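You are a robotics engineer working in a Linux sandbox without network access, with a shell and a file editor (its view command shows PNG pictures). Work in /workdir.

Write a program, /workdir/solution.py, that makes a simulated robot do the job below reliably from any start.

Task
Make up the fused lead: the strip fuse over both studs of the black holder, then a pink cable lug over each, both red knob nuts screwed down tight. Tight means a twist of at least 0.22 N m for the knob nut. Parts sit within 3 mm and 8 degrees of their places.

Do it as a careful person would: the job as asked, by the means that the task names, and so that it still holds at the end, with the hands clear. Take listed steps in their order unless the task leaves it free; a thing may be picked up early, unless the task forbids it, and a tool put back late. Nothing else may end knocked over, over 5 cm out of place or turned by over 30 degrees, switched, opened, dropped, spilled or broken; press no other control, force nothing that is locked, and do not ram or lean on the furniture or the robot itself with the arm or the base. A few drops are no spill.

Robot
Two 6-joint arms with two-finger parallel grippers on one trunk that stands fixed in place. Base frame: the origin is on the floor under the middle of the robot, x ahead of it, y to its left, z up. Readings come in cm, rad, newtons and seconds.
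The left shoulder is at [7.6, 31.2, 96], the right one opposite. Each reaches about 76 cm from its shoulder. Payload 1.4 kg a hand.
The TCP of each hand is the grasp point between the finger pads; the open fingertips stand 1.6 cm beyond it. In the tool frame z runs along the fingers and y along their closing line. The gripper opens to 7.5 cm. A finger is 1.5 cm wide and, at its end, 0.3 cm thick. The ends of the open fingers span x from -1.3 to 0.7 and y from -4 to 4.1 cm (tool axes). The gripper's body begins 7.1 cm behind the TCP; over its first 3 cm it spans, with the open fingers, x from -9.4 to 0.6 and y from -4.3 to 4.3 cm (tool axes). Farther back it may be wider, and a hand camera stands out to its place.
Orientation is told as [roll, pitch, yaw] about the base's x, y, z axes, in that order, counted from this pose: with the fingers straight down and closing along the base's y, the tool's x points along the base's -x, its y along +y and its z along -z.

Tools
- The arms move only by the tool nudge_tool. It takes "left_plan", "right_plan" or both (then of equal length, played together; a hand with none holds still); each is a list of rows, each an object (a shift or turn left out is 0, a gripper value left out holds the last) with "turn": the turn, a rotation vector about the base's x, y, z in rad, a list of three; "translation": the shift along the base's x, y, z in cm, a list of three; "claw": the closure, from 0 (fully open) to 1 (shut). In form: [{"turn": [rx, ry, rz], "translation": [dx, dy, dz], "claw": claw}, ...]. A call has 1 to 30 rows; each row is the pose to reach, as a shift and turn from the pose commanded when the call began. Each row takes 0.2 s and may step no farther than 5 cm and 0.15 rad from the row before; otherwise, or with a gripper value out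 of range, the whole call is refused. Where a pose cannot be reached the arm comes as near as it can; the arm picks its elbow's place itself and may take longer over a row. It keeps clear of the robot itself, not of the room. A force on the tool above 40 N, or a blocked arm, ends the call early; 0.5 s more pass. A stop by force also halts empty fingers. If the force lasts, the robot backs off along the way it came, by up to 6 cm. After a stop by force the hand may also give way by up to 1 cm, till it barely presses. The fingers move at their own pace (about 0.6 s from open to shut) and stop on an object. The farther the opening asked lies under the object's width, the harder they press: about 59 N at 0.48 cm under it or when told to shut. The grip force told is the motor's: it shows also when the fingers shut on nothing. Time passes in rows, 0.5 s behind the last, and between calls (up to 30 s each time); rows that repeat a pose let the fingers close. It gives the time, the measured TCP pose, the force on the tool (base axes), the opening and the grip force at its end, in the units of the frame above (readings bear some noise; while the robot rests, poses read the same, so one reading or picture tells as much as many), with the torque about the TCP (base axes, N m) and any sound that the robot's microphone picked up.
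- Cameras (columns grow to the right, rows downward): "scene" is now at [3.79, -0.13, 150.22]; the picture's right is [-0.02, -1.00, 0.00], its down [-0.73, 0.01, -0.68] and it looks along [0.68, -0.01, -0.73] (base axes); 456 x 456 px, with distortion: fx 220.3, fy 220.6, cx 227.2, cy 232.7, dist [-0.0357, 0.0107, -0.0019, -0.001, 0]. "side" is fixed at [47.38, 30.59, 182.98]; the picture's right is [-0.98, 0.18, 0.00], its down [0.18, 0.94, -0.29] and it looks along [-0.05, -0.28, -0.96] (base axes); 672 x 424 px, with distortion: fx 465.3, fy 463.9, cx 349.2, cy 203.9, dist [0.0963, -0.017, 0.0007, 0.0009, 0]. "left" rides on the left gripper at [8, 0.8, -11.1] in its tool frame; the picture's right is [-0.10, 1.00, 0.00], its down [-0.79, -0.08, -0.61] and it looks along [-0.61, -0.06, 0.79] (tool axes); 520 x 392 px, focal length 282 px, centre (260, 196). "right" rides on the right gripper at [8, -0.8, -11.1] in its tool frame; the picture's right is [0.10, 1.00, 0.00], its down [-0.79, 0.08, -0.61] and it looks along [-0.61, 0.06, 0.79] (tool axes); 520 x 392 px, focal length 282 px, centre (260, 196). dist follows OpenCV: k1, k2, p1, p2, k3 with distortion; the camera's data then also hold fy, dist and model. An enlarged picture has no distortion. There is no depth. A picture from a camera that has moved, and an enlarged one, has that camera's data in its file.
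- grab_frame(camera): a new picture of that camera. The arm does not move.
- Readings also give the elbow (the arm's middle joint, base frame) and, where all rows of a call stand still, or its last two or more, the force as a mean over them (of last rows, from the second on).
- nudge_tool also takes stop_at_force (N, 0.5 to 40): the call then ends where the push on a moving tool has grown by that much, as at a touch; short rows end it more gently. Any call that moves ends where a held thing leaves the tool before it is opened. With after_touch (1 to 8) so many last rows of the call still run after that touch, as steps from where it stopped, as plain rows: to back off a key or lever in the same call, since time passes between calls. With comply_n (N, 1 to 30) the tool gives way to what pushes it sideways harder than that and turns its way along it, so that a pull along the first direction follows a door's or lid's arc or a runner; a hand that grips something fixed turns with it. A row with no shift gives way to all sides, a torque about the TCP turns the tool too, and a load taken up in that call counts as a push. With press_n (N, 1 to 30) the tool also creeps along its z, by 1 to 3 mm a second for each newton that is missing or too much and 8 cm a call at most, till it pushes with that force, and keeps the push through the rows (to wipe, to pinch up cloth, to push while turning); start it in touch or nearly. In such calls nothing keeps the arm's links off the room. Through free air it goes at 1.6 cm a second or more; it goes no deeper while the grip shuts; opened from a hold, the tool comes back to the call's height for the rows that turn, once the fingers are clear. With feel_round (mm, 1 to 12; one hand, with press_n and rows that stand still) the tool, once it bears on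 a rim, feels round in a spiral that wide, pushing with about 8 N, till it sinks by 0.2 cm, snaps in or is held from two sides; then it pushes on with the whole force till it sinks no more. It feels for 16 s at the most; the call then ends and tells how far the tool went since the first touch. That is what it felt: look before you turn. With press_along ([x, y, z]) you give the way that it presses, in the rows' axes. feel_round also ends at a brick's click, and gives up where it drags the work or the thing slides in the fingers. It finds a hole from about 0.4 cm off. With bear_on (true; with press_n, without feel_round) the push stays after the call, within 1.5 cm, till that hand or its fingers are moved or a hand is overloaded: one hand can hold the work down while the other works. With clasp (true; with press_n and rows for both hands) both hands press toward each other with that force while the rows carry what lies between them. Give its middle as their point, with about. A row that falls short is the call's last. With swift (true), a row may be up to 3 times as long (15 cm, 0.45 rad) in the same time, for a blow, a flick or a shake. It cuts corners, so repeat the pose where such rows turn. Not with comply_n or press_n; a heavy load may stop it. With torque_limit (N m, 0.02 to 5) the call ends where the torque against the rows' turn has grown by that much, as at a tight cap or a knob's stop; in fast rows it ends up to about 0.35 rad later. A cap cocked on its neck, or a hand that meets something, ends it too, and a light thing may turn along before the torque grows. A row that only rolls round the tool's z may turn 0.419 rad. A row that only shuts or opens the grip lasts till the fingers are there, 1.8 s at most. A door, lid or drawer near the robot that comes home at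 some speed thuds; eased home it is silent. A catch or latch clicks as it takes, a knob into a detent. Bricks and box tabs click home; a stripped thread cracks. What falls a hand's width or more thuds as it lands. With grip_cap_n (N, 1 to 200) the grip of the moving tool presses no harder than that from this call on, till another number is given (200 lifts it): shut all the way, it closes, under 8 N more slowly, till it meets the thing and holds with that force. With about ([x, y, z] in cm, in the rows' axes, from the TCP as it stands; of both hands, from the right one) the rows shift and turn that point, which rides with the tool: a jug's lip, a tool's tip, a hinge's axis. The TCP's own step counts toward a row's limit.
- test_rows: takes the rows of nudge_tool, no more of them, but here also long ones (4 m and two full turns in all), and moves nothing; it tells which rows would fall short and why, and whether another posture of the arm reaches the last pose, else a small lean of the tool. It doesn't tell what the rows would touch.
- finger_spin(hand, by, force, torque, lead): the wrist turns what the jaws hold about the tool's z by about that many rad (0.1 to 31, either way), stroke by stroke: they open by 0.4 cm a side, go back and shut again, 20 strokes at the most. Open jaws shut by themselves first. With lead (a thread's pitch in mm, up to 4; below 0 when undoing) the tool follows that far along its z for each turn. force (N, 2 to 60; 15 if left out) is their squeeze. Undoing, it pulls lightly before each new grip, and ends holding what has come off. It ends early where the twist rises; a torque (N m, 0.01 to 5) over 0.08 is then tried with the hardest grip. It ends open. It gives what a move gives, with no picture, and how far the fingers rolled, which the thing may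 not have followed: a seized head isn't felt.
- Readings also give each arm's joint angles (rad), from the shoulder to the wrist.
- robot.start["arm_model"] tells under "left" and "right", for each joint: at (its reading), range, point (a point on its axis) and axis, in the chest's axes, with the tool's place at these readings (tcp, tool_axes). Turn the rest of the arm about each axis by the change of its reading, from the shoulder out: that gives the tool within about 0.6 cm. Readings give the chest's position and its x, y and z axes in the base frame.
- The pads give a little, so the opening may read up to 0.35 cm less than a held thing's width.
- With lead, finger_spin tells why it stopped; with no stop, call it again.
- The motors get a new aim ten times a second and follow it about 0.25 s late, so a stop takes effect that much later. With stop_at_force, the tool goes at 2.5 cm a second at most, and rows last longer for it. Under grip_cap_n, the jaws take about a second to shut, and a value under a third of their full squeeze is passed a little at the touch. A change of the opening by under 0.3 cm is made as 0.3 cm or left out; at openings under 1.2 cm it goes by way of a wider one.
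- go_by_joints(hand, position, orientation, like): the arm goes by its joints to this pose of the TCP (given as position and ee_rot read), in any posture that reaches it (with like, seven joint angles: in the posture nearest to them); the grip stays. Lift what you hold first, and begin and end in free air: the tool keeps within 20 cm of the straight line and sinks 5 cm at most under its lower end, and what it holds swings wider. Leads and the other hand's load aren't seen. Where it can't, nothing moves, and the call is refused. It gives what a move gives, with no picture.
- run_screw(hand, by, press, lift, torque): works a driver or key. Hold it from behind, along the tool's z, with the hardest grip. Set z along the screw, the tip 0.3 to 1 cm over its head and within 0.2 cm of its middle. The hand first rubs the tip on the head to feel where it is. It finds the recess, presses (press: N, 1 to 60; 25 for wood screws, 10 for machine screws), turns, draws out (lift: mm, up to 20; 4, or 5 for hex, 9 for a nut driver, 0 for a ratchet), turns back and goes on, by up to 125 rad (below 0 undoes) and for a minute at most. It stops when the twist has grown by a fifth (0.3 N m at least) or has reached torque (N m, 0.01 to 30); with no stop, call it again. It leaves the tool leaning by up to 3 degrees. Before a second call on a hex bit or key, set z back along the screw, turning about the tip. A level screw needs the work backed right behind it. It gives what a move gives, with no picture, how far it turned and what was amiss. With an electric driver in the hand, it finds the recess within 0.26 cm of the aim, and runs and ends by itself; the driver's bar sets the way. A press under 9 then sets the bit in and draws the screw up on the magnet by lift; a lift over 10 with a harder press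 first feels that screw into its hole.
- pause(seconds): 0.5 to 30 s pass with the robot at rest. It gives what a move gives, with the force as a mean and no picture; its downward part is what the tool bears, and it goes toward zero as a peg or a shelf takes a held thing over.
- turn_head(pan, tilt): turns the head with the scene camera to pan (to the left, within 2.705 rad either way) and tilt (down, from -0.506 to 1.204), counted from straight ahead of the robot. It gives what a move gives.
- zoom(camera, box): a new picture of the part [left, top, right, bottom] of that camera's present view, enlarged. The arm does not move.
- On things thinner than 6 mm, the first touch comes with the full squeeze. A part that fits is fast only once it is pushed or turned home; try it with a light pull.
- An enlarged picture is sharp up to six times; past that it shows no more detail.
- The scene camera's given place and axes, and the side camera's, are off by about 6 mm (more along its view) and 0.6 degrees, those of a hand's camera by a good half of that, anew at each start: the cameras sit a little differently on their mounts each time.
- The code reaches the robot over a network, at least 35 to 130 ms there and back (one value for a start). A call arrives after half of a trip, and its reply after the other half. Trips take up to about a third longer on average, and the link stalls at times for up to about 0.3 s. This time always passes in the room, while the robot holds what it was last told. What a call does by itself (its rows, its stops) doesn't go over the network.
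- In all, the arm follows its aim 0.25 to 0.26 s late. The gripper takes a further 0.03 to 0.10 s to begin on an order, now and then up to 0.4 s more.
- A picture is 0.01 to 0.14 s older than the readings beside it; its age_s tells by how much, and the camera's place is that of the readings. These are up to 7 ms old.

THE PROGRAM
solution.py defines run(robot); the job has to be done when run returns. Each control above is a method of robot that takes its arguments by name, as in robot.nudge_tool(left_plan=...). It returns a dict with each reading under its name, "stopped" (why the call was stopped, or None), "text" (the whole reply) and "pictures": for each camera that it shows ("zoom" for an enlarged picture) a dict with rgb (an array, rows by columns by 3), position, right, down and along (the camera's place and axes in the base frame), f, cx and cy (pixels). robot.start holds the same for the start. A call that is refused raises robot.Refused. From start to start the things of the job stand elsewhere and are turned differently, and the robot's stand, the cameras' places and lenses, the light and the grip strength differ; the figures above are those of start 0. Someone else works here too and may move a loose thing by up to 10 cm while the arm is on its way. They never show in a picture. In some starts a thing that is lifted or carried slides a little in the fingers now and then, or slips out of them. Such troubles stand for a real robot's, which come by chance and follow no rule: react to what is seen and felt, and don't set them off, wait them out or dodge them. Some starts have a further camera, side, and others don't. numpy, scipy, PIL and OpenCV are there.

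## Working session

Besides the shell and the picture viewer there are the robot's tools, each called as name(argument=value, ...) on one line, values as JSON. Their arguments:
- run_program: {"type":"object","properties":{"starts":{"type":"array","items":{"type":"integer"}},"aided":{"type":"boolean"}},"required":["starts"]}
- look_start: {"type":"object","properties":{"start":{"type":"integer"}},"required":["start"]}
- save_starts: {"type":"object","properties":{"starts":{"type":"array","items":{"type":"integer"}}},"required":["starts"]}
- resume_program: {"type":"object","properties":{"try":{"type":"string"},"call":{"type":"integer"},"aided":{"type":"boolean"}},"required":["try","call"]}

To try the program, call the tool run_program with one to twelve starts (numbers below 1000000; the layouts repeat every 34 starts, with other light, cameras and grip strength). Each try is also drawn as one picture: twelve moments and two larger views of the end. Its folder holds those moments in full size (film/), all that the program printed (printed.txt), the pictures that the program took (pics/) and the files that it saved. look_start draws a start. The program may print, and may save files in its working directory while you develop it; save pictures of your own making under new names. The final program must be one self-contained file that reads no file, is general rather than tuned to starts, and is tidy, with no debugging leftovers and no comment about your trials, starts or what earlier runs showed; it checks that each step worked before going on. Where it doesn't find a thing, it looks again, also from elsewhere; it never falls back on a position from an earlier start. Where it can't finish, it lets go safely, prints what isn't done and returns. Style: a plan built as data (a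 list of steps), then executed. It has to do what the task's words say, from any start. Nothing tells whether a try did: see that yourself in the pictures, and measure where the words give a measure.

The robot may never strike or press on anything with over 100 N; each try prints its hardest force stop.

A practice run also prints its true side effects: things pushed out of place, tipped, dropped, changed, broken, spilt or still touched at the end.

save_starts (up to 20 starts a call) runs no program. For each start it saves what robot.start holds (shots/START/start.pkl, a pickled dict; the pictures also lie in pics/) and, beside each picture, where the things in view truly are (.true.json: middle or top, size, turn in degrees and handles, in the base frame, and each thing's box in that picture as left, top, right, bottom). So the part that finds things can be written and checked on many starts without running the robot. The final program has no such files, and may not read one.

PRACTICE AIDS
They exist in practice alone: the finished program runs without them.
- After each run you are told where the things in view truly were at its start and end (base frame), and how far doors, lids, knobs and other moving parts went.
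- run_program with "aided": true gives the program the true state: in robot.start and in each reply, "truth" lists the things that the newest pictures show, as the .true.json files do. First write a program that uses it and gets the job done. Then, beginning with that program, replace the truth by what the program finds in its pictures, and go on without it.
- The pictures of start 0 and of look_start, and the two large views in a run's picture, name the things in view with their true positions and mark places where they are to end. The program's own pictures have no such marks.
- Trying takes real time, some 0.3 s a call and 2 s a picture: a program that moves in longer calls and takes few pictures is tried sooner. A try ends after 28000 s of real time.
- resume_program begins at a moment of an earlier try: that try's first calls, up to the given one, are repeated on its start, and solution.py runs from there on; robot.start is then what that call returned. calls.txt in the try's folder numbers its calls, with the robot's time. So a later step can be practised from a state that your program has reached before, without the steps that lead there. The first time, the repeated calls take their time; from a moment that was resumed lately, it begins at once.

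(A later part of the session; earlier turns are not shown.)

run_program(starts=[146,165,137,139,143,155,156,157,161,162,164,168], aided=true)

```text
start 146: the program ran to its end; ended at 1193 s after 593 calls; force stops 0; side effects: fh knob1 is still touched; picture: runs/031_start146/film.png
truly, at the start (base frame, cm): strip fuse middle [39.5, -22.0, 80.9], turned -90.0 degrees; crimped ring lug middle [27.7, -4.4, 80.1], turned -2.0 degrees; crimped ring lug middle [42.9, 10.0, 80.0], turned 113.0 degrees; knob nut middle [17.5, -10.8, 79.3], turned 95.0 degrees; knob nut middle [29.7, 11.9, 80.6], turned 153.0 degrees; fused lead pallet middle [32.0, -3.0, 79.1], turned -90.0 degrees; strip fuse holder middle [37.5, -3.0, 81.3], turned -90.0 degrees; short power cable middle [38.5, 20.1, 79.9]; short power cable middle [32.7, -10.8, 79.9]; direction switch middle [56.1, 19.1, 82.6], slid to 0.0 (shut 0.0, open 0.9); electric screwdriver middle [56.5, 18.8, 80.2], turned -83.0 degrees; torque ring middle [55.0, 28.8, 80.2], turned to -0.0 degrees (shut -60.0, open 60.0); screwdriver cord middle [63.6, -21.8, 78.5]; screwdriver trigger middle [58.1, 23.7, 80.2], turned to -0.0 degrees (shut 0.0, open 6.0); screwdriver bit middle [54.5, 32.9, 80.2], turned to -0.0 degrees (shut 0.0, open 360.0)
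truly, at the end (base frame, cm): strip fuse middle [37.4, -3.1, 82.2], turned -90.0 degrees; crimped ring lug middle [36.2, 1.3, 82.5], turned 137.0 degrees; crimped ring lug middle [39.0, -7.1, 82.4], turned -39.0 degrees; knob nut middle [17.2, -10.9, 79.3], turned 90.0 degrees; knob nut middle [37.5, 0.0, 84.1], turned 165.0 degrees
truly, parts that move: direction switch slides from 0 (shut) to 9 (open) mm: 0 at the start, 0 to 0 on the way, 0 at the end; torque ring turns from -60 (shut) to 60 (open) degrees: -0 at the start, -0 to -0 on the way, -0 at the end; screwdriver trigger turns from 0 (shut) to 6 (open) degrees: -0 at the start, -0 to -0 on the way, -0 at the end; screwdriver bit turns from 0 (shut) to 360 (open) degrees: -0 at the start, -0 to -0 on the way, -0 at the end; air screwdriver bit turns from 0 (shut) to 360 (open) degrees: -0 at the start, -0 to -0 on the way, -0 at the end
Trying to start a nut on the right stud: the fingers do not go round the nut.
Trying to start a nut on the right stud: the right hand does not hold the nut.
Trying to start a nut on the right stud: the nut is no longer where it was.
Trying to start a nut on the right stud: the right arm was stopped: right hand out of reach, approached as far as the arm can.
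Trying to start a nut on the right stud: the right arm was stopped: right hand out of reach, approached as far as the arm can.
Trying to start a nut on the right stud: the nut is no longer where it was.
Trying to start a nut on the right stud: the nut is no longer where it was.
Trying to start a nut on the right stud: the left arm was stopped: left hand out of reach, approached as far as the arm can.
Trying to start a nut on the right stud: the nut is no longer where it was.
Not done: start a nut on the right stud; run the left nut down; set the left lug straight; run the right nut down; set the right lug straight; tighten the left nut; tighten the right nut; check the lead with the hands clear.
[calls 593 time 1193 real 1276]

start 165: the program ran to its end; ended at 1466 s after 722 calls; force stops 0; side effects: none; picture: runs/031_start165/film.png
truly, at the start (base frame, cm): strip fuse middle [39.5, -32.0, 80.9], turned -90.0 degrees; crimped ring lug middle [26.3, -19.0, 80.0], turned 47.0 degrees; crimped ring lug middle [33.9, -37.9, 80.1], turned -63.0 degrees; knob nut middle [43.9, -4.8, 80.6], turned -112.0 degrees; knob nut middle [32.9, 12.4, 80.6], turned -88.0 degrees; short power cable middle [33.9, -11.3, 81.5]; fused lead pallet middle [32.0, -13.0, 79.1], turned -90.0 degrees; strip fuse holder middle [37.5, -13.0, 81.3], turned -90.0 degrees; short power cable middle [39.0, -47.7, 79.3]; screwdriver bit middle [54.5, 22.9, 80.2], turned to -0.0 degrees (shut 0.0, open 360.0); torque ring middle [55.0, 18.8, 80.2], turned to -0.0 degrees (shut -60.0, open 60.0); power board middle [59.9, 42.5, 82.0], turned -87.0 degrees; direction switch middle [56.1, 9.1, 82.6], slid to 0.0 (shut 0.0, open 0.9); aluminium chassis plate middle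 [62.0, 40.5, 82.7], turned -87.0 degrees; screwdriver trigger middle [58.1, 13.7, 80.2], turned to -0.0 degrees (shut 0.0, open 6.0); air screwdriver bit middle [60.5, 20.1, 78.8], turned to -0.0 degrees (shut 0.0, open 360.0)
truly, at the end (base frame, cm): strip fuse middle [37.4, -13.0, 82.2], turned 90.0 degrees; crimped ring lug middle [37.6, -17.8, 82.5], turned -88.0 degrees; crimped ring lug middle [37.5, -8.2, 82.5], turned 91.0 degrees; knob nut middle [37.5, -10.0, 83.4], turned -146.0 degrees; knob nut middle [37.5, -16.0, 83.4], turned -153.0 degrees; short power cable middle [37.8, -28.8, 82.5]
truly, parts that move: screwdriver bit turns from 0 (shut) to 360 (open) degrees: -0 at the start, -0 to -0 on the way, -0 at the end; torque ring turns from -60 (shut) to 60 (open) degrees: -0 at the start, -0 to -0 on the way, 0 at the end; direction switch slides from 0 (shut) to 9 (open) mm: 0 at the start, 0 to 0 on the way, 0 at the end; screwdriver trigger turns from 0 (shut) to 6 (open) degrees: -0 at the start, -0 to -0 on the way, -0 at the end; air screwdriver bit turns from 0 (shut) to 360 (open) degrees: -0 at the start, -0 to -0 on the way, -0 at the end
Trying to put a lug over the right stud: the right arm was stopped: stopped in row 8 (right hand): the held thing left the tool; the commanded pose is now the measured one.
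The fused lead is made up.
[calls 722 time 1464 real 2175]

start 137: the program ran to its end; ended at 1765 s after 861 calls; force stops 0; side effects: none; picture: runs/031_start137/film.png
truly, at the start (base frame, cm): strip fuse middle [44.5, -27.0, 80.9], turned -90.0 degrees; crimped ring lug middle [39.4, 12.6, 80.0], turned 71.0 degrees; crimped ring lug middle [47.2, 6.0, 80.0], turned -128.0 degrees; knob nut middle [22.6, -8.5, 79.3], turned 94.0 degrees; knob nut middle [51.5, 18.9, 79.3], turned -93.0 degrees; fused lead pallet middle [37.0, -8.0, 79.1], turned -90.0 degrees; strip fuse holder middle [42.5, -8.0, 81.3], turned -90.0 degrees; short power cable middle [38.1, 1.3, 79.9]; short power cable middle [43.1, 23.0, 79.8]; screwdriver bit middle [59.5, 27.9, 80.2], turned to -0.0 degrees (shut 0.0, open 360.0); power board middle [64.9, 47.5, 82.0], turned -87.0 degrees; torque ring middle [60.0, 23.8, 80.2], turned to -0.0 degrees (shut -60.0, open 60.0)
truly, at the end (base frame, cm): strip fuse middle [42.5, -8.0, 82.2], turned -89.0 degrees; crimped ring lug middle [42.7, -3.3, 82.5], turned 86.0 degrees; crimped ring lug middle [42.6, -12.8, 82.5], turned -85.0 degrees; knob nut middle [42.5, -11.1, 83.4], turned -75.0 degrees; knob nut middle [42.5, -5.0, 83.4], turned -63.0 degrees
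truly, parts that move: screwdriver bit turns from 0 (shut) to 360 (open) degrees: -0 at the start, -0 to -0 on the way, 0 at the end; torque ring turns from -60 (shut) to 60 (open) degrees: -0 at the start, -0 to -0 on the way, -0 at the end; screwdriver trigger turns from 0 (shut) to 6 (open) degrees: -0 at the start, -0 to -0 on the way, -0 at the end; air screwdriver bit turns from 0 (shut) to 360 (open) degrees: -0 at the start, -0 to -0 on the way, -0 at the end; direction switch slides from 0 (shut) to 9 (open) mm: 0 at the start, 0 to 0 on the way, 0 at the end
Trying to put a lug over the left stud: the left arm was stopped: left hand out of reach, approached as far as the arm can.
Trying to start a nut on the left stud: the left arm was stopped: stopped in row 8 (left hand): the held thing left the tool; the commanded pose is now the measured one.
Trying to start a nut on the right stud: no nut is to be seen within reach.
Trying to run the right nut down: the right arm was stopped: right hand out of reach, approached as far as the arm can.
Trying to run the right nut down: the right arm was stopped: right hand out of reach, approached as far as the arm can.
Trying to tighten the left nut: the right arm was stopped: right hand out of reach, approached as far as the arm can.
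Trying to tighten the left nut: the right arm was stopped: right hand out of reach, approached as far as the arm can.
Trying to tighten the left nut: the right arm was stopped: right hand out of reach, approached as far as the arm can.
Trying to tighten the left nut: the right arm was stopped: right hand out of reach, approached as far as the arm can.
Trying to tighten the left nut: the right arm was stopped: right hand out of reach, approached as far as the arm can.
Trying to tighten the left nut: the right arm was stopped: right hand out of reach, approached as far as the arm can.
Not done: tighten the left nut; tighten the right nut; check the lead with the hands clear.
[calls 861 time 1765 real 2483]

start 139: the program ran to its end; ended at 1607 s after 754 calls; force stops 0; side effects: none; picture: runs/031_start139/film.png
truly, at the start (base frame, cm): strip fuse middle [54.5, -22.0, 80.9], turned -90.0 degrees; crimped ring lug middle [45.7, 15.4, 80.0], turned -17.0 degrees; crimped ring lug middle [43.9, -20.8, 80.0], turned 104.0 degrees; knob nut middle [55.1, -13.8, 80.6], turned -170.0 degrees; knob nut middle [32.5, 3.5, 79.3], turned 88.0 degrees; short power cable middle [41.1, -10.2, 79.9]; fused lead pallet middle [47.0, -3.0, 79.1], turned -90.0 degrees; strip fuse holder middle [52.5, -3.0, 81.3], turned -90.0 degrees; short power cable middle [56.2, 12.2, 79.9]
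truly, at the end (base frame, cm): strip fuse middle [52.5, -3.0, 82.2], turned -89.0 degrees; crimped ring lug middle [52.5, -7.8, 82.5], turned -91.0 degrees; crimped ring lug middle [52.5, 1.7, 82.5], turned 91.0 degrees; knob nut middle [52.5, 0.0, 83.4], turned -139.0 degrees; knob nut middle [52.5, -6.0, 83.4], turned -140.0 degrees
truly, parts that move: torque ring turns from -60 (shut) to 60 (open) degrees: -0 at the start, -0 to -0 on the way, -0 at the end; screwdriver bit turns from 0 (shut) to 360 (open) degrees: -0 at the start, -0 to -0 on the way, -0 at the end; direction switch slides from 0 (shut) to 9 (open) mm: 0 at the start, 0 to 0 on the way, 0 at the end
Trying to put a lug over the right stud: the left arm was stopped: stopped in row 9 (left hand): the held thing left the tool; the commanded pose is now the measured one.
Trying to start a nut on the right stud: the right arm was stopped: stopped in row 7 (right hand): the held thing left the tool; the commanded pose is now the measured one.
The fused lead is made up.
[calls 754 time 1604 real 2149]

start 143: the program ran to its end; ended at 1367 s after 646 calls; force stops 0; side effects: none; picture: runs/031_start143/film.png
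truly, at the start (base frame, cm): strip fuse middle [54.5, -32.0, 80.9], turned -90.0 degrees; crimped ring lug middle [36.7, -1.8, 80.0], turned 10.0 degrees; crimped ring lug middle [41.6, -25.9, 80.0], turned -40.0 degrees; knob nut middle [42.2, -9.5, 80.6], turned -130.0 degrees; knob nut middle [40.0, 3.5, 80.6], turned -8.0 degrees; fused lead pallet middle [47.0, -13.0, 79.1], turned -90.0 degrees; short power cable middle [50.0, -33.0, 79.9]; strip fuse holder middle [52.5, -13.0, 81.3], turned -90.0 degrees; short power cable middle [47.5, 0.1, 79.9]
truly, at the end (base frame, cm): strip fuse middle [52.5, -13.0, 82.2], turned -91.0 degrees; crimped ring lug middle [52.5, -8.3, 82.5], turned 89.0 degrees; crimped ring lug middle [52.5, -17.8, 82.5], turned -91.0 degrees; knob nut middle [52.5, -10.0, 83.4], turned -149.0 degrees; knob nut middle [52.5, -16.1, 83.4], turned -30.0 degrees
truly, parts that move: direction switch slides from 0 (shut) to 9 (open) mm: 0 at the start, 0 to 0 on the way, 0 at the end; torque ring turns from -60 (shut) to 60 (open) degrees: -0 at the start, -0 to -0 on the way, -0 at the end; screwdriver trigger turns from 0 (shut) to 6 (open) degrees: -0 at the start, -0 to -0 on the way, -0 at the end; screwdriver bit turns from 0 (shut) to 360 (open) degrees: -0 at the start, -0 to -0 on the way, 0 at the end; air screwdriver bit turns from 0 (shut) to 360 (open) degrees: -0 at the start, -0 to -0 on the way, -0 at the end
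The fused lead is made up.
[calls 646 time 1365 real 2055]

start 155: the program ran to its end; ended at 1354 s after 646 calls; force stops 0; side effects: none; picture: runs/031_start155/film.png
truly, at the start (base frame, cm): strip fuse middle [39.5, -22.0, 80.9], turned -90.0 degrees; crimped ring lug middle [32.4, 7.5, 80.2], turned -14.0 degrees; crimped ring lug middle [35.2, 15.6, 80.0], turned 80.0 degrees; knob nut middle [32.0, -20.5, 80.6], turned -168.0 degrees; knob nut middle [19.8, 2.1, 80.6], turned -117.0 degrees; strip fuse holder middle [37.5, -3.0, 81.3], turned -90.0 degrees; fused lead pallet middle [32.0, -3.0, 79.1], turned -90.0 degrees; short power cable middle [43.3, 6.2, 79.8]; short power cable middle [37.1, 26.4, 79.8]; direction switch middle [56.1, 19.1, 82.6], slid to 0.0 (shut 0.0, open 0.9); electric screwdriver middle [56.5, 18.8, 80.2], turned -83.0 degrees; torque ring middle [55.0, 28.8, 80.2], turned to -0.0 degrees (shut -60.0, open 60.0); screwdriver trigger middle [58.1, 23.7, 80.2], turned to -0.0 degrees (shut 0.0, open 6.0); screwdriver cord middle [63.6, -21.8, 78.5]; screwdriver bit middle [54.5, 32.9, 80.2], turned to -0.0 degrees (shut 0.0, open 360.0)
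truly, at the end (base frame, cm): strip fuse middle [37.6, -3.0, 82.2], turned -90.0 degrees; crimped ring lug middle [37.6, 1.8, 82.5], turned 89.0 degrees; crimped ring lug middle [37.4, -7.8, 82.5], turned -91.0 degrees; knob nut middle [37.5, 0.0, 83.4], turned -121.0 degrees; knob nut middle [37.5, -6.1, 83.4], turned -77.0 degrees
truly, parts that move: direction switch slides from 0 (shut) to 9 (open) mm: 0 at the start, 0 to 0 on the way, 0 at the end; torque ring turns from -60 (shut) to 60 (open) degrees: -0 at the start, -0 to -0 on the way, -0 at the end; screwdriver trigger turns from 0 (shut) to 6 (open) degrees: -0 at the start, -0 to -0 on the way, -0 at the end; screwdriver bit turns from 0 (shut) to 360 (open) degrees: -0 at the start, -0 to -0 on the way, 0 at the end; air screwdriver bit turns from 0 (shut) to 360 (open) degrees: -0 at the start, -0 to -0 on the way, -0 at the end
Trying to run the left nut down: the left arm was stopped: left hand out of reach, approached as far as the arm can.
Trying to run the left nut down: the left arm was stopped: left hand out of reach, approached as far as the arm can.
The fused lead is made up.
[calls 646 time 1350 real 2053]

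start 156: the program ran to its end; ended at 1484 s after 710 calls; force stops 0; side effects: none; picture: runs/031_start156/film.png
truly, at the start (base frame, cm): strip fuse middle [39.5, -12.0, 80.9], turned -90.0 degrees; crimped ring lug middle [20.0, -3.7, 80.0], turned -79.0 degrees; crimped ring lug middle [43.1, 13.9, 80.0], turned 104.0 degrees; knob nut middle [30.1, 28.4, 80.6], turned 93.0 degrees; knob nut middle [44.3, -0.8, 80.6], turned -58.0 degrees; short power cable middle [22.1, -14.5, 79.9]; short power cable middle [40.4, 24.6, 79.9]; strip fuse holder middle [37.5, 7.0, 81.3], turned -90.0 degrees; fused lead pallet middle [32.0, 7.0, 79.1], turned -90.0 degrees; direction switch middle [56.1, 29.1, 82.6], slid to 0.0 (shut 0.0, open 0.9); electric screwdriver middle [56.5, 28.8, 80.2], turned -83.0 degrees; torque ring middle [55.0, 38.8, 80.2], turned to -0.0 degrees (shut -60.0, open 60.0); screwdriver trigger middle [58.1, 33.7, 80.2], turned to -0.0 degrees (shut 0.0, open 6.0); screwdriver bit middle [54.5, 42.9, 80.2], turned to -0.0 degrees (shut 0.0, open 360.0); air screwdriver bit middle [60.5, 40.1, 78.8], turned to -0.0 degrees (shut 0.0, open 360.0); screwdriver cord middle [63.6, -11.8, 78.5]
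truly, at the end (base frame, cm): strip fuse middle [37.5, 7.0, 82.2], turned -89.0 degrees; crimped ring lug middle [37.5, 2.2, 82.5], turned -89.0 degrees; crimped ring lug middle [37.6, 11.7, 82.5], turned 90.0 degrees; knob nut middle [37.5, 10.0, 83.4], turned -139.0 degrees; knob nut middle [37.5, 3.9, 83.4], turned 132.0 degrees
truly, parts that move: direction switch slides from 0 (shut) to 9 (open) mm: 0 at the start, 0 to 0 on the way, 0 at the end; torque ring turns from -60 (shut) to 60 (open) degrees: -0 at the start, -0 to -0 on the way, -0 at the end; screwdriver trigger turns from 0 (shut) to 6 (open) degrees: -0 at the start, -0 to -0 on the way, -0 at the end; screwdriver bit turns from 0 (shut) to 360 (open) degrees: -0 at the start, -0 to -0 on the way, 0 at the end; air screwdriver bit turns from 0 (shut) to 360 (open) degrees: -0 at the start, -0 to -0 on the way, -0 at the end
Trying to put a lug over the right stud: the left arm was stopped: left hand out of reach, approached as far as the arm can.
Trying to put a lug over the right stud: the left arm was stopped: left hand out of reach, approached as far as the arm can.
Trying to put a lug over the right stud: the left arm was stopped: left hand out of reach, approached as far as the arm can.
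Trying to put a lug over the right stud: the left arm was stopped: stopped in row 8 (left hand): the held thing left the tool; the commanded pose is now the measured one.
The fused lead is made up.
[calls 710 time 1481 real 2196]

start 157: the program ran to its end; ended at 2324 s after 1248 calls; force stops 0; side effects: none; picture: runs/031_start157/film.png
truly, at the start (base frame, cm): strip fuse middle [54.5, -32.0, 80.9], turned -90.0 degrees; crimped ring lug middle [44.5, 10.4, 80.0], turned -175.0 degrees; crimped ring lug middle [44.8, -5.3, 80.0], turned -141.0 degrees; knob nut middle [51.6, 12.5, 80.6], turned 171.0 degrees; knob nut middle [57.3, 9.7, 80.6], turned 142.0 degrees; short power cable middle [36.3, -12.2, 79.9]; short power cable middle [33.5, 9.4, 79.8]; fused lead pallet middle [47.0, -13.0, 79.1], turned -90.0 degrees; strip fuse holder middle [52.5, -13.0, 81.3], turned -90.0 degrees
truly, at the end (base frame, cm): strip fuse middle [52.5, -13.0, 82.2], turned 88.0 degrees; crimped ring lug middle [52.6, -8.2, 82.5], turned 90.0 degrees; crimped ring lug middle [52.6, -17.8, 82.5], turned -87.0 degrees; knob nut middle [52.5, -10.0, 83.4], turned 148.0 degrees; knob nut middle [52.5, -16.1, 83.4], turned 85.0 degrees
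truly, parts that move: direction switch slides from 0 (shut) to 9 (open) mm: 0 at the start, 0 to 0 on the way, 0 at the end; torque ring turns from -60 (shut) to 60 (open) degrees: -0 at the start, -0 to -0 on the way, -0 at the end; screwdriver trigger turns from 0 (shut) to 6 (open) degrees: -0 at the start, -0 to -0 on the way, -0 at the end; screwdriver bit turns from 0 (shut) to 360 (open) degrees: -0 at the start, -0 to -0 on the way, 0 at the end; air screwdriver bit turns from 0 (shut) to 360 (open) degrees: -0 at the start, -0 to -0 on the way, -0 at the end
Trying to put a lug over the left stud: the right arm was stopped: stopped in row 4 (right hand): the held thing left the tool; the commanded pose is now the measured one.
Trying to put a lug over the left stud: the right arm was stopped: stopped in row 8 (right hand): the held thing left the tool; the commanded pose is now the measured one.
Trying to put a lug over the left stud: the lug does not go over the stud.
Trying to put a lug over the right stud: the lug does not go over the stud.
Trying to tighten the left nut: the right arm was stopped: right hand out of reach, approached as far as the arm can.
The fused lead is made up.
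[calls 1248 time 2322 real 3184]

start 161: the program ran to its end; ended at 1446 s after 691 calls; force stops 0; side effects: none; picture: runs/031_start161/film.png
truly, at the start (base frame, cm): strip fuse middle [44.5, -27.0, 80.9], turned -90.0 degrees; crimped ring lug middle [37.7, 11.5, 80.0], turned 83.0 degrees; crimped ring lug middle [29.2, 5.7, 80.0], turned -91.0 degrees; knob nut middle [31.9, -14.9, 80.6], turned -176.0 degrees; knob nut middle [51.8, -9.4, 79.2], turned 82.0 degrees; short power cable middle [29.0, -5.4, 79.9]; fused lead pallet middle [37.0, -8.0, 79.1], turned -90.0 degrees; strip fuse holder middle [42.5, -8.0, 81.3], turned -90.0 degrees; short power cable middle [39.0, 22.4, 79.8]; electric screwdriver middle [61.5, 13.8, 80.2], turned -83.0 degrees; torque ring middle [60.0, 23.8, 80.2], turned to -0.0 degrees (shut -60.0, open 60.0); screwdriver bit middle [59.5, 27.9, 80.2], turned to -0.0 degrees (shut 0.0, open 360.0)
truly, at the end (base frame, cm): strip fuse middle [42.6, -8.0, 82.2], turned -90.0 degrees; crimped ring lug middle [42.5, -12.7, 82.5], turned -86.0 degrees; crimped ring lug middle [42.7, -3.2, 82.5], turned 87.0 degrees; knob nut middle [42.5, -4.9, 83.4], turned 149.0 degrees; knob nut middle [42.5, -11.0, 83.4], turned -139.0 degrees
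truly, parts that move: torque ring turns from -60 (shut) to 60 (open) degrees: -0 at the start, -0 to -0 on the way, -0 at the end; screwdriver bit turns from 0 (shut) to 360 (open) degrees: -0 at the start, -0 to -0 on the way, 0 at the end; air screwdriver bit turns from 0 (shut) to 360 (open) degrees: -0 at the start, -0 to -0 on the way, -0 at the end; direction switch slides from 0 (shut) to 9 (open) mm: 0 at the start, 0 to 0 on the way, 0 at the end
The fused lead is made up.
[calls 691 time 1443 real 2053]

start 162: the program ran to its end; ended at 1526 s after 722 calls; force stops 0; side effects: none; picture: runs/031_start162/film.png
truly, at the start (base frame, cm): strip fuse middle [54.5, -17.0, 80.9], turned -90.0 degrees; crimped ring lug middle [45.6, 7.7, 80.0], turned 114.0 degrees; crimped ring lug middle [46.6, -10.2, 80.0], turned -152.0 degrees; knob nut middle [33.0, 16.6, 79.2], turned -85.0 degrees; knob nut middle [49.9, 14.0, 80.6], turned 66.0 degrees; short power cable middle [41.1, 17.7, 79.9]; short power cable middle [36.9, -15.4, 79.9]
truly, at the end (base frame, cm): strip fuse middle [52.6, 2.0, 82.2], turned -90.0 degrees; crimped ring lug middle [52.6, 6.8, 82.5], turned 88.0 degrees; crimped ring lug middle [52.4, -2.8, 82.5], turned -89.0 degrees; knob nut middle [52.5, -1.1, 83.4], turned 164.0 degrees; knob nut middle [52.5, 5.0, 83.4], turned 90.0 degrees
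truly, parts that move: torque ring turns from -60 (shut) to 60 (open) degrees: -0 at the start, -0 to -0 on the way, -0 at the end; screwdriver trigger turns from 0 (shut) to 6 (open) degrees: -0 at the start, -0 to -0 on the way, -0 at the end; screwdriver bit turns from 0 (shut) to 360 (open) degrees: -0 at the start, -0 to -0 on the way, 0 at the end; air screwdriver bit turns from 0 (shut) to 360 (open) degrees: -0 at the start, -0 to -0 on the way, -0 at the end; direction switch slides from 0 (shut) to 9 (open) mm: 0 at the start, 0 to 0 on the way, 0 at the end
Trying to put a lug over the right stud: the left hand does not hold the lug.
Trying to run the left nut down: the left arm was stopped: stopped in row 5 (left hand): the held thing left the tool; the commanded pose is now the measured one.
The fused lead is made up.
[calls 722 time 1523 real 2173]

start 164: the program ran to its end; ended at 1391 s after 660 calls; force stops 0; side effects: none; picture: runs/031_start164/film.png
truly, at the start (base frame, cm): strip fuse middle [39.5, -27.0, 80.9], turned -90.0 degrees; crimped ring lug middle [28.6, -14.7, 80.0], turned -56.0 degrees; crimped ring lug middle [41.6, -36.2, 80.3], turned -131.0 degrees; knob nut middle [21.3, -5.5, 80.6], turned 19.0 degrees; knob nut middle [35.7, 16.4, 80.6], turned -152.0 degrees; short power cable middle [34.5, -23.9, 79.9]; strip fuse holder middle [37.5, -8.0, 81.3], turned -90.0 degrees; fused lead pallet middle [32.0, -8.0, 79.1], turned -90.0 degrees; short power cable middle [34.5, -44.4, 78.7]; screwdriver bit middle [54.5, 27.9, 80.2], turned to -0.0 degrees (shut 0.0, open 360.0); torque ring middle [55.0, 23.8, 80.2], turned to -0.0 degrees (shut -60.0, open 60.0); direction switch middle [56.1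, 14.1, 82.6], slid to 0.0 (shut 0.0, open 0.9); screwdriver trigger middle [58.1, 18.7, 80.2], turned to -0.0 degrees (shut 0.0, open 6.0); electric screwdriver middle [56.5, 13.8, 80.2], turned -83.0 degrees; air screwdriver bit middle [60.5, 25.1, 78.8], turned to -0.0 degrees (shut 0.0, open 360.0); aluminium chassis plate middle [61.9, 45.4, 82.7], turned -87.0 degrees
truly, at the end (base frame, cm): strip fuse middle [37.5, -8.0, 82.2], turned -91.0 degrees; crimped ring lug middle [37.6, -3.3, 82.5], turned 88.0 degrees; crimped ring lug middle [37.5, -12.8, 82.5], turned -91.0 degrees; knob nut middle [37.5, -11.1, 83.4], turned -149.0 degrees; knob nut middle [37.5, -5.0, 83.4], turned -62.0 degrees
truly, parts that move: screwdriver bit turns from 0 (shut) to 360 (open) degrees: -0 at the start, -0 to -0 on the way, 0 at the end; torque ring turns from -60 (shut) to 60 (open) degrees: -0 at the start, -0 to -0 on the way, -0 at the end; direction switch slides from 0 (shut) to 9 (open) mm: 0 at the start, 0 to 0 on the way, 0 at the end; screwdriver trigger turns from 0 (shut) to 6 (open) degrees: -0 at the start, -0 to -0 on the way, -0 at the end; air screwdriver bit turns from 0 (shut) to 360 (open) degrees: -0 at the start, -0 to -0 on the way, -0 at the end
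Trying to put a lug over the right stud: the right arm was stopped: stopped in row 8 (right hand): the held thing left the tool; the commanded pose is now the measured one.
The fused lead is made up.
[calls 660 time 1388 real 2066]

start 168: the program ran to its end; ended at 1488 s after 720 calls; force stops 0; side effects: none; picture: runs/031_start168/film.png
truly, at the start (base frame, cm): strip fuse middle [44.5, -22.0, 80.9], turned -90.0 degrees; crimped ring lug middle [41.2, 12.1, 80.0], turned 37.0 degrees; crimped ring lug middle [30.8, -8.4, 80.0], turned 78.0 degrees; knob nut middle [49.5, 28.4, 79.2], turned 8.0 degrees; knob nut middle [40.2, 31.9, 79.2], turned -111.0 degrees; short power cable middle [33.1, 2.3, 79.9]; fused lead pallet middle [37.0, -3.0, 79.1], turned -90.0 degrees; strip fuse holder middle [42.5, -3.0, 81.3], turned -90.0 degrees; short power cable middle [50.0, 18.8, 79.8]; direction switch middle [61.1, 19.1, 82.6], slid to 0.0 (shut 0.0, open 0.9); torque ring middle [60.0, 28.8, 80.2], turned to -0.0 degrees (shut -60.0, open 60.0); screwdriver bit middle [59.5, 32.9, 80.2], turned to -0.0 degrees (shut 0.0, open 360.0); electric screwdriver middle [61.5, 18.8, 80.2], turned -83.0 degrees; screwdriver trigger middle [63.1, 23.7, 80.2], turned to -0.0 degrees (shut 0.0, open 6.0); air screwdriver bit middle [65.5, 30.1, 78.8], turned to -0.0 degrees (shut 0.0, open 360.0)
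truly, at the end (base frame, cm): strip fuse middle [42.4, -3.0, 82.2], turned -91.0 degrees; crimped ring lug middle [42.6, 1.8, 82.5], turned 89.0 degrees; crimped ring lug middle [42.6, -7.8, 82.5], turned -87.0 degrees; knob nut middle [42.5, 0.0, 83.4], turned -45.0 degrees; knob nut middle [42.5, -6.1, 83.4], turned -20.0 degrees
truly, parts that move: direction switch slides from 0 (shut) to 9 (open) mm: 0 at the start, 0 to 0 on the way, 0 at the end; torque ring turns from -60 (shut) to 60 (open) degrees: -0 at the start, -0 to -0 on the way, -0 at the end; screwdriver bit turns from 0 (shut) to 360 (open) degrees: -0 at the start, -0 to -0 on the way, 0 at the end; screwdriver trigger turns from 0 (shut) to 6 (open) degrees: -0 at the start, -0 to -0 on the way, -0 at the end; air screwdriver bit turns from 0 (shut) to 360 (open) degrees: -0 at the start, -0 to -0 on the way, -0 at the end
Trying to start a nut on the right stud: the nut is no longer where it was.
The fused lead is made up.
[calls 720 time 1485 real 2190]
```

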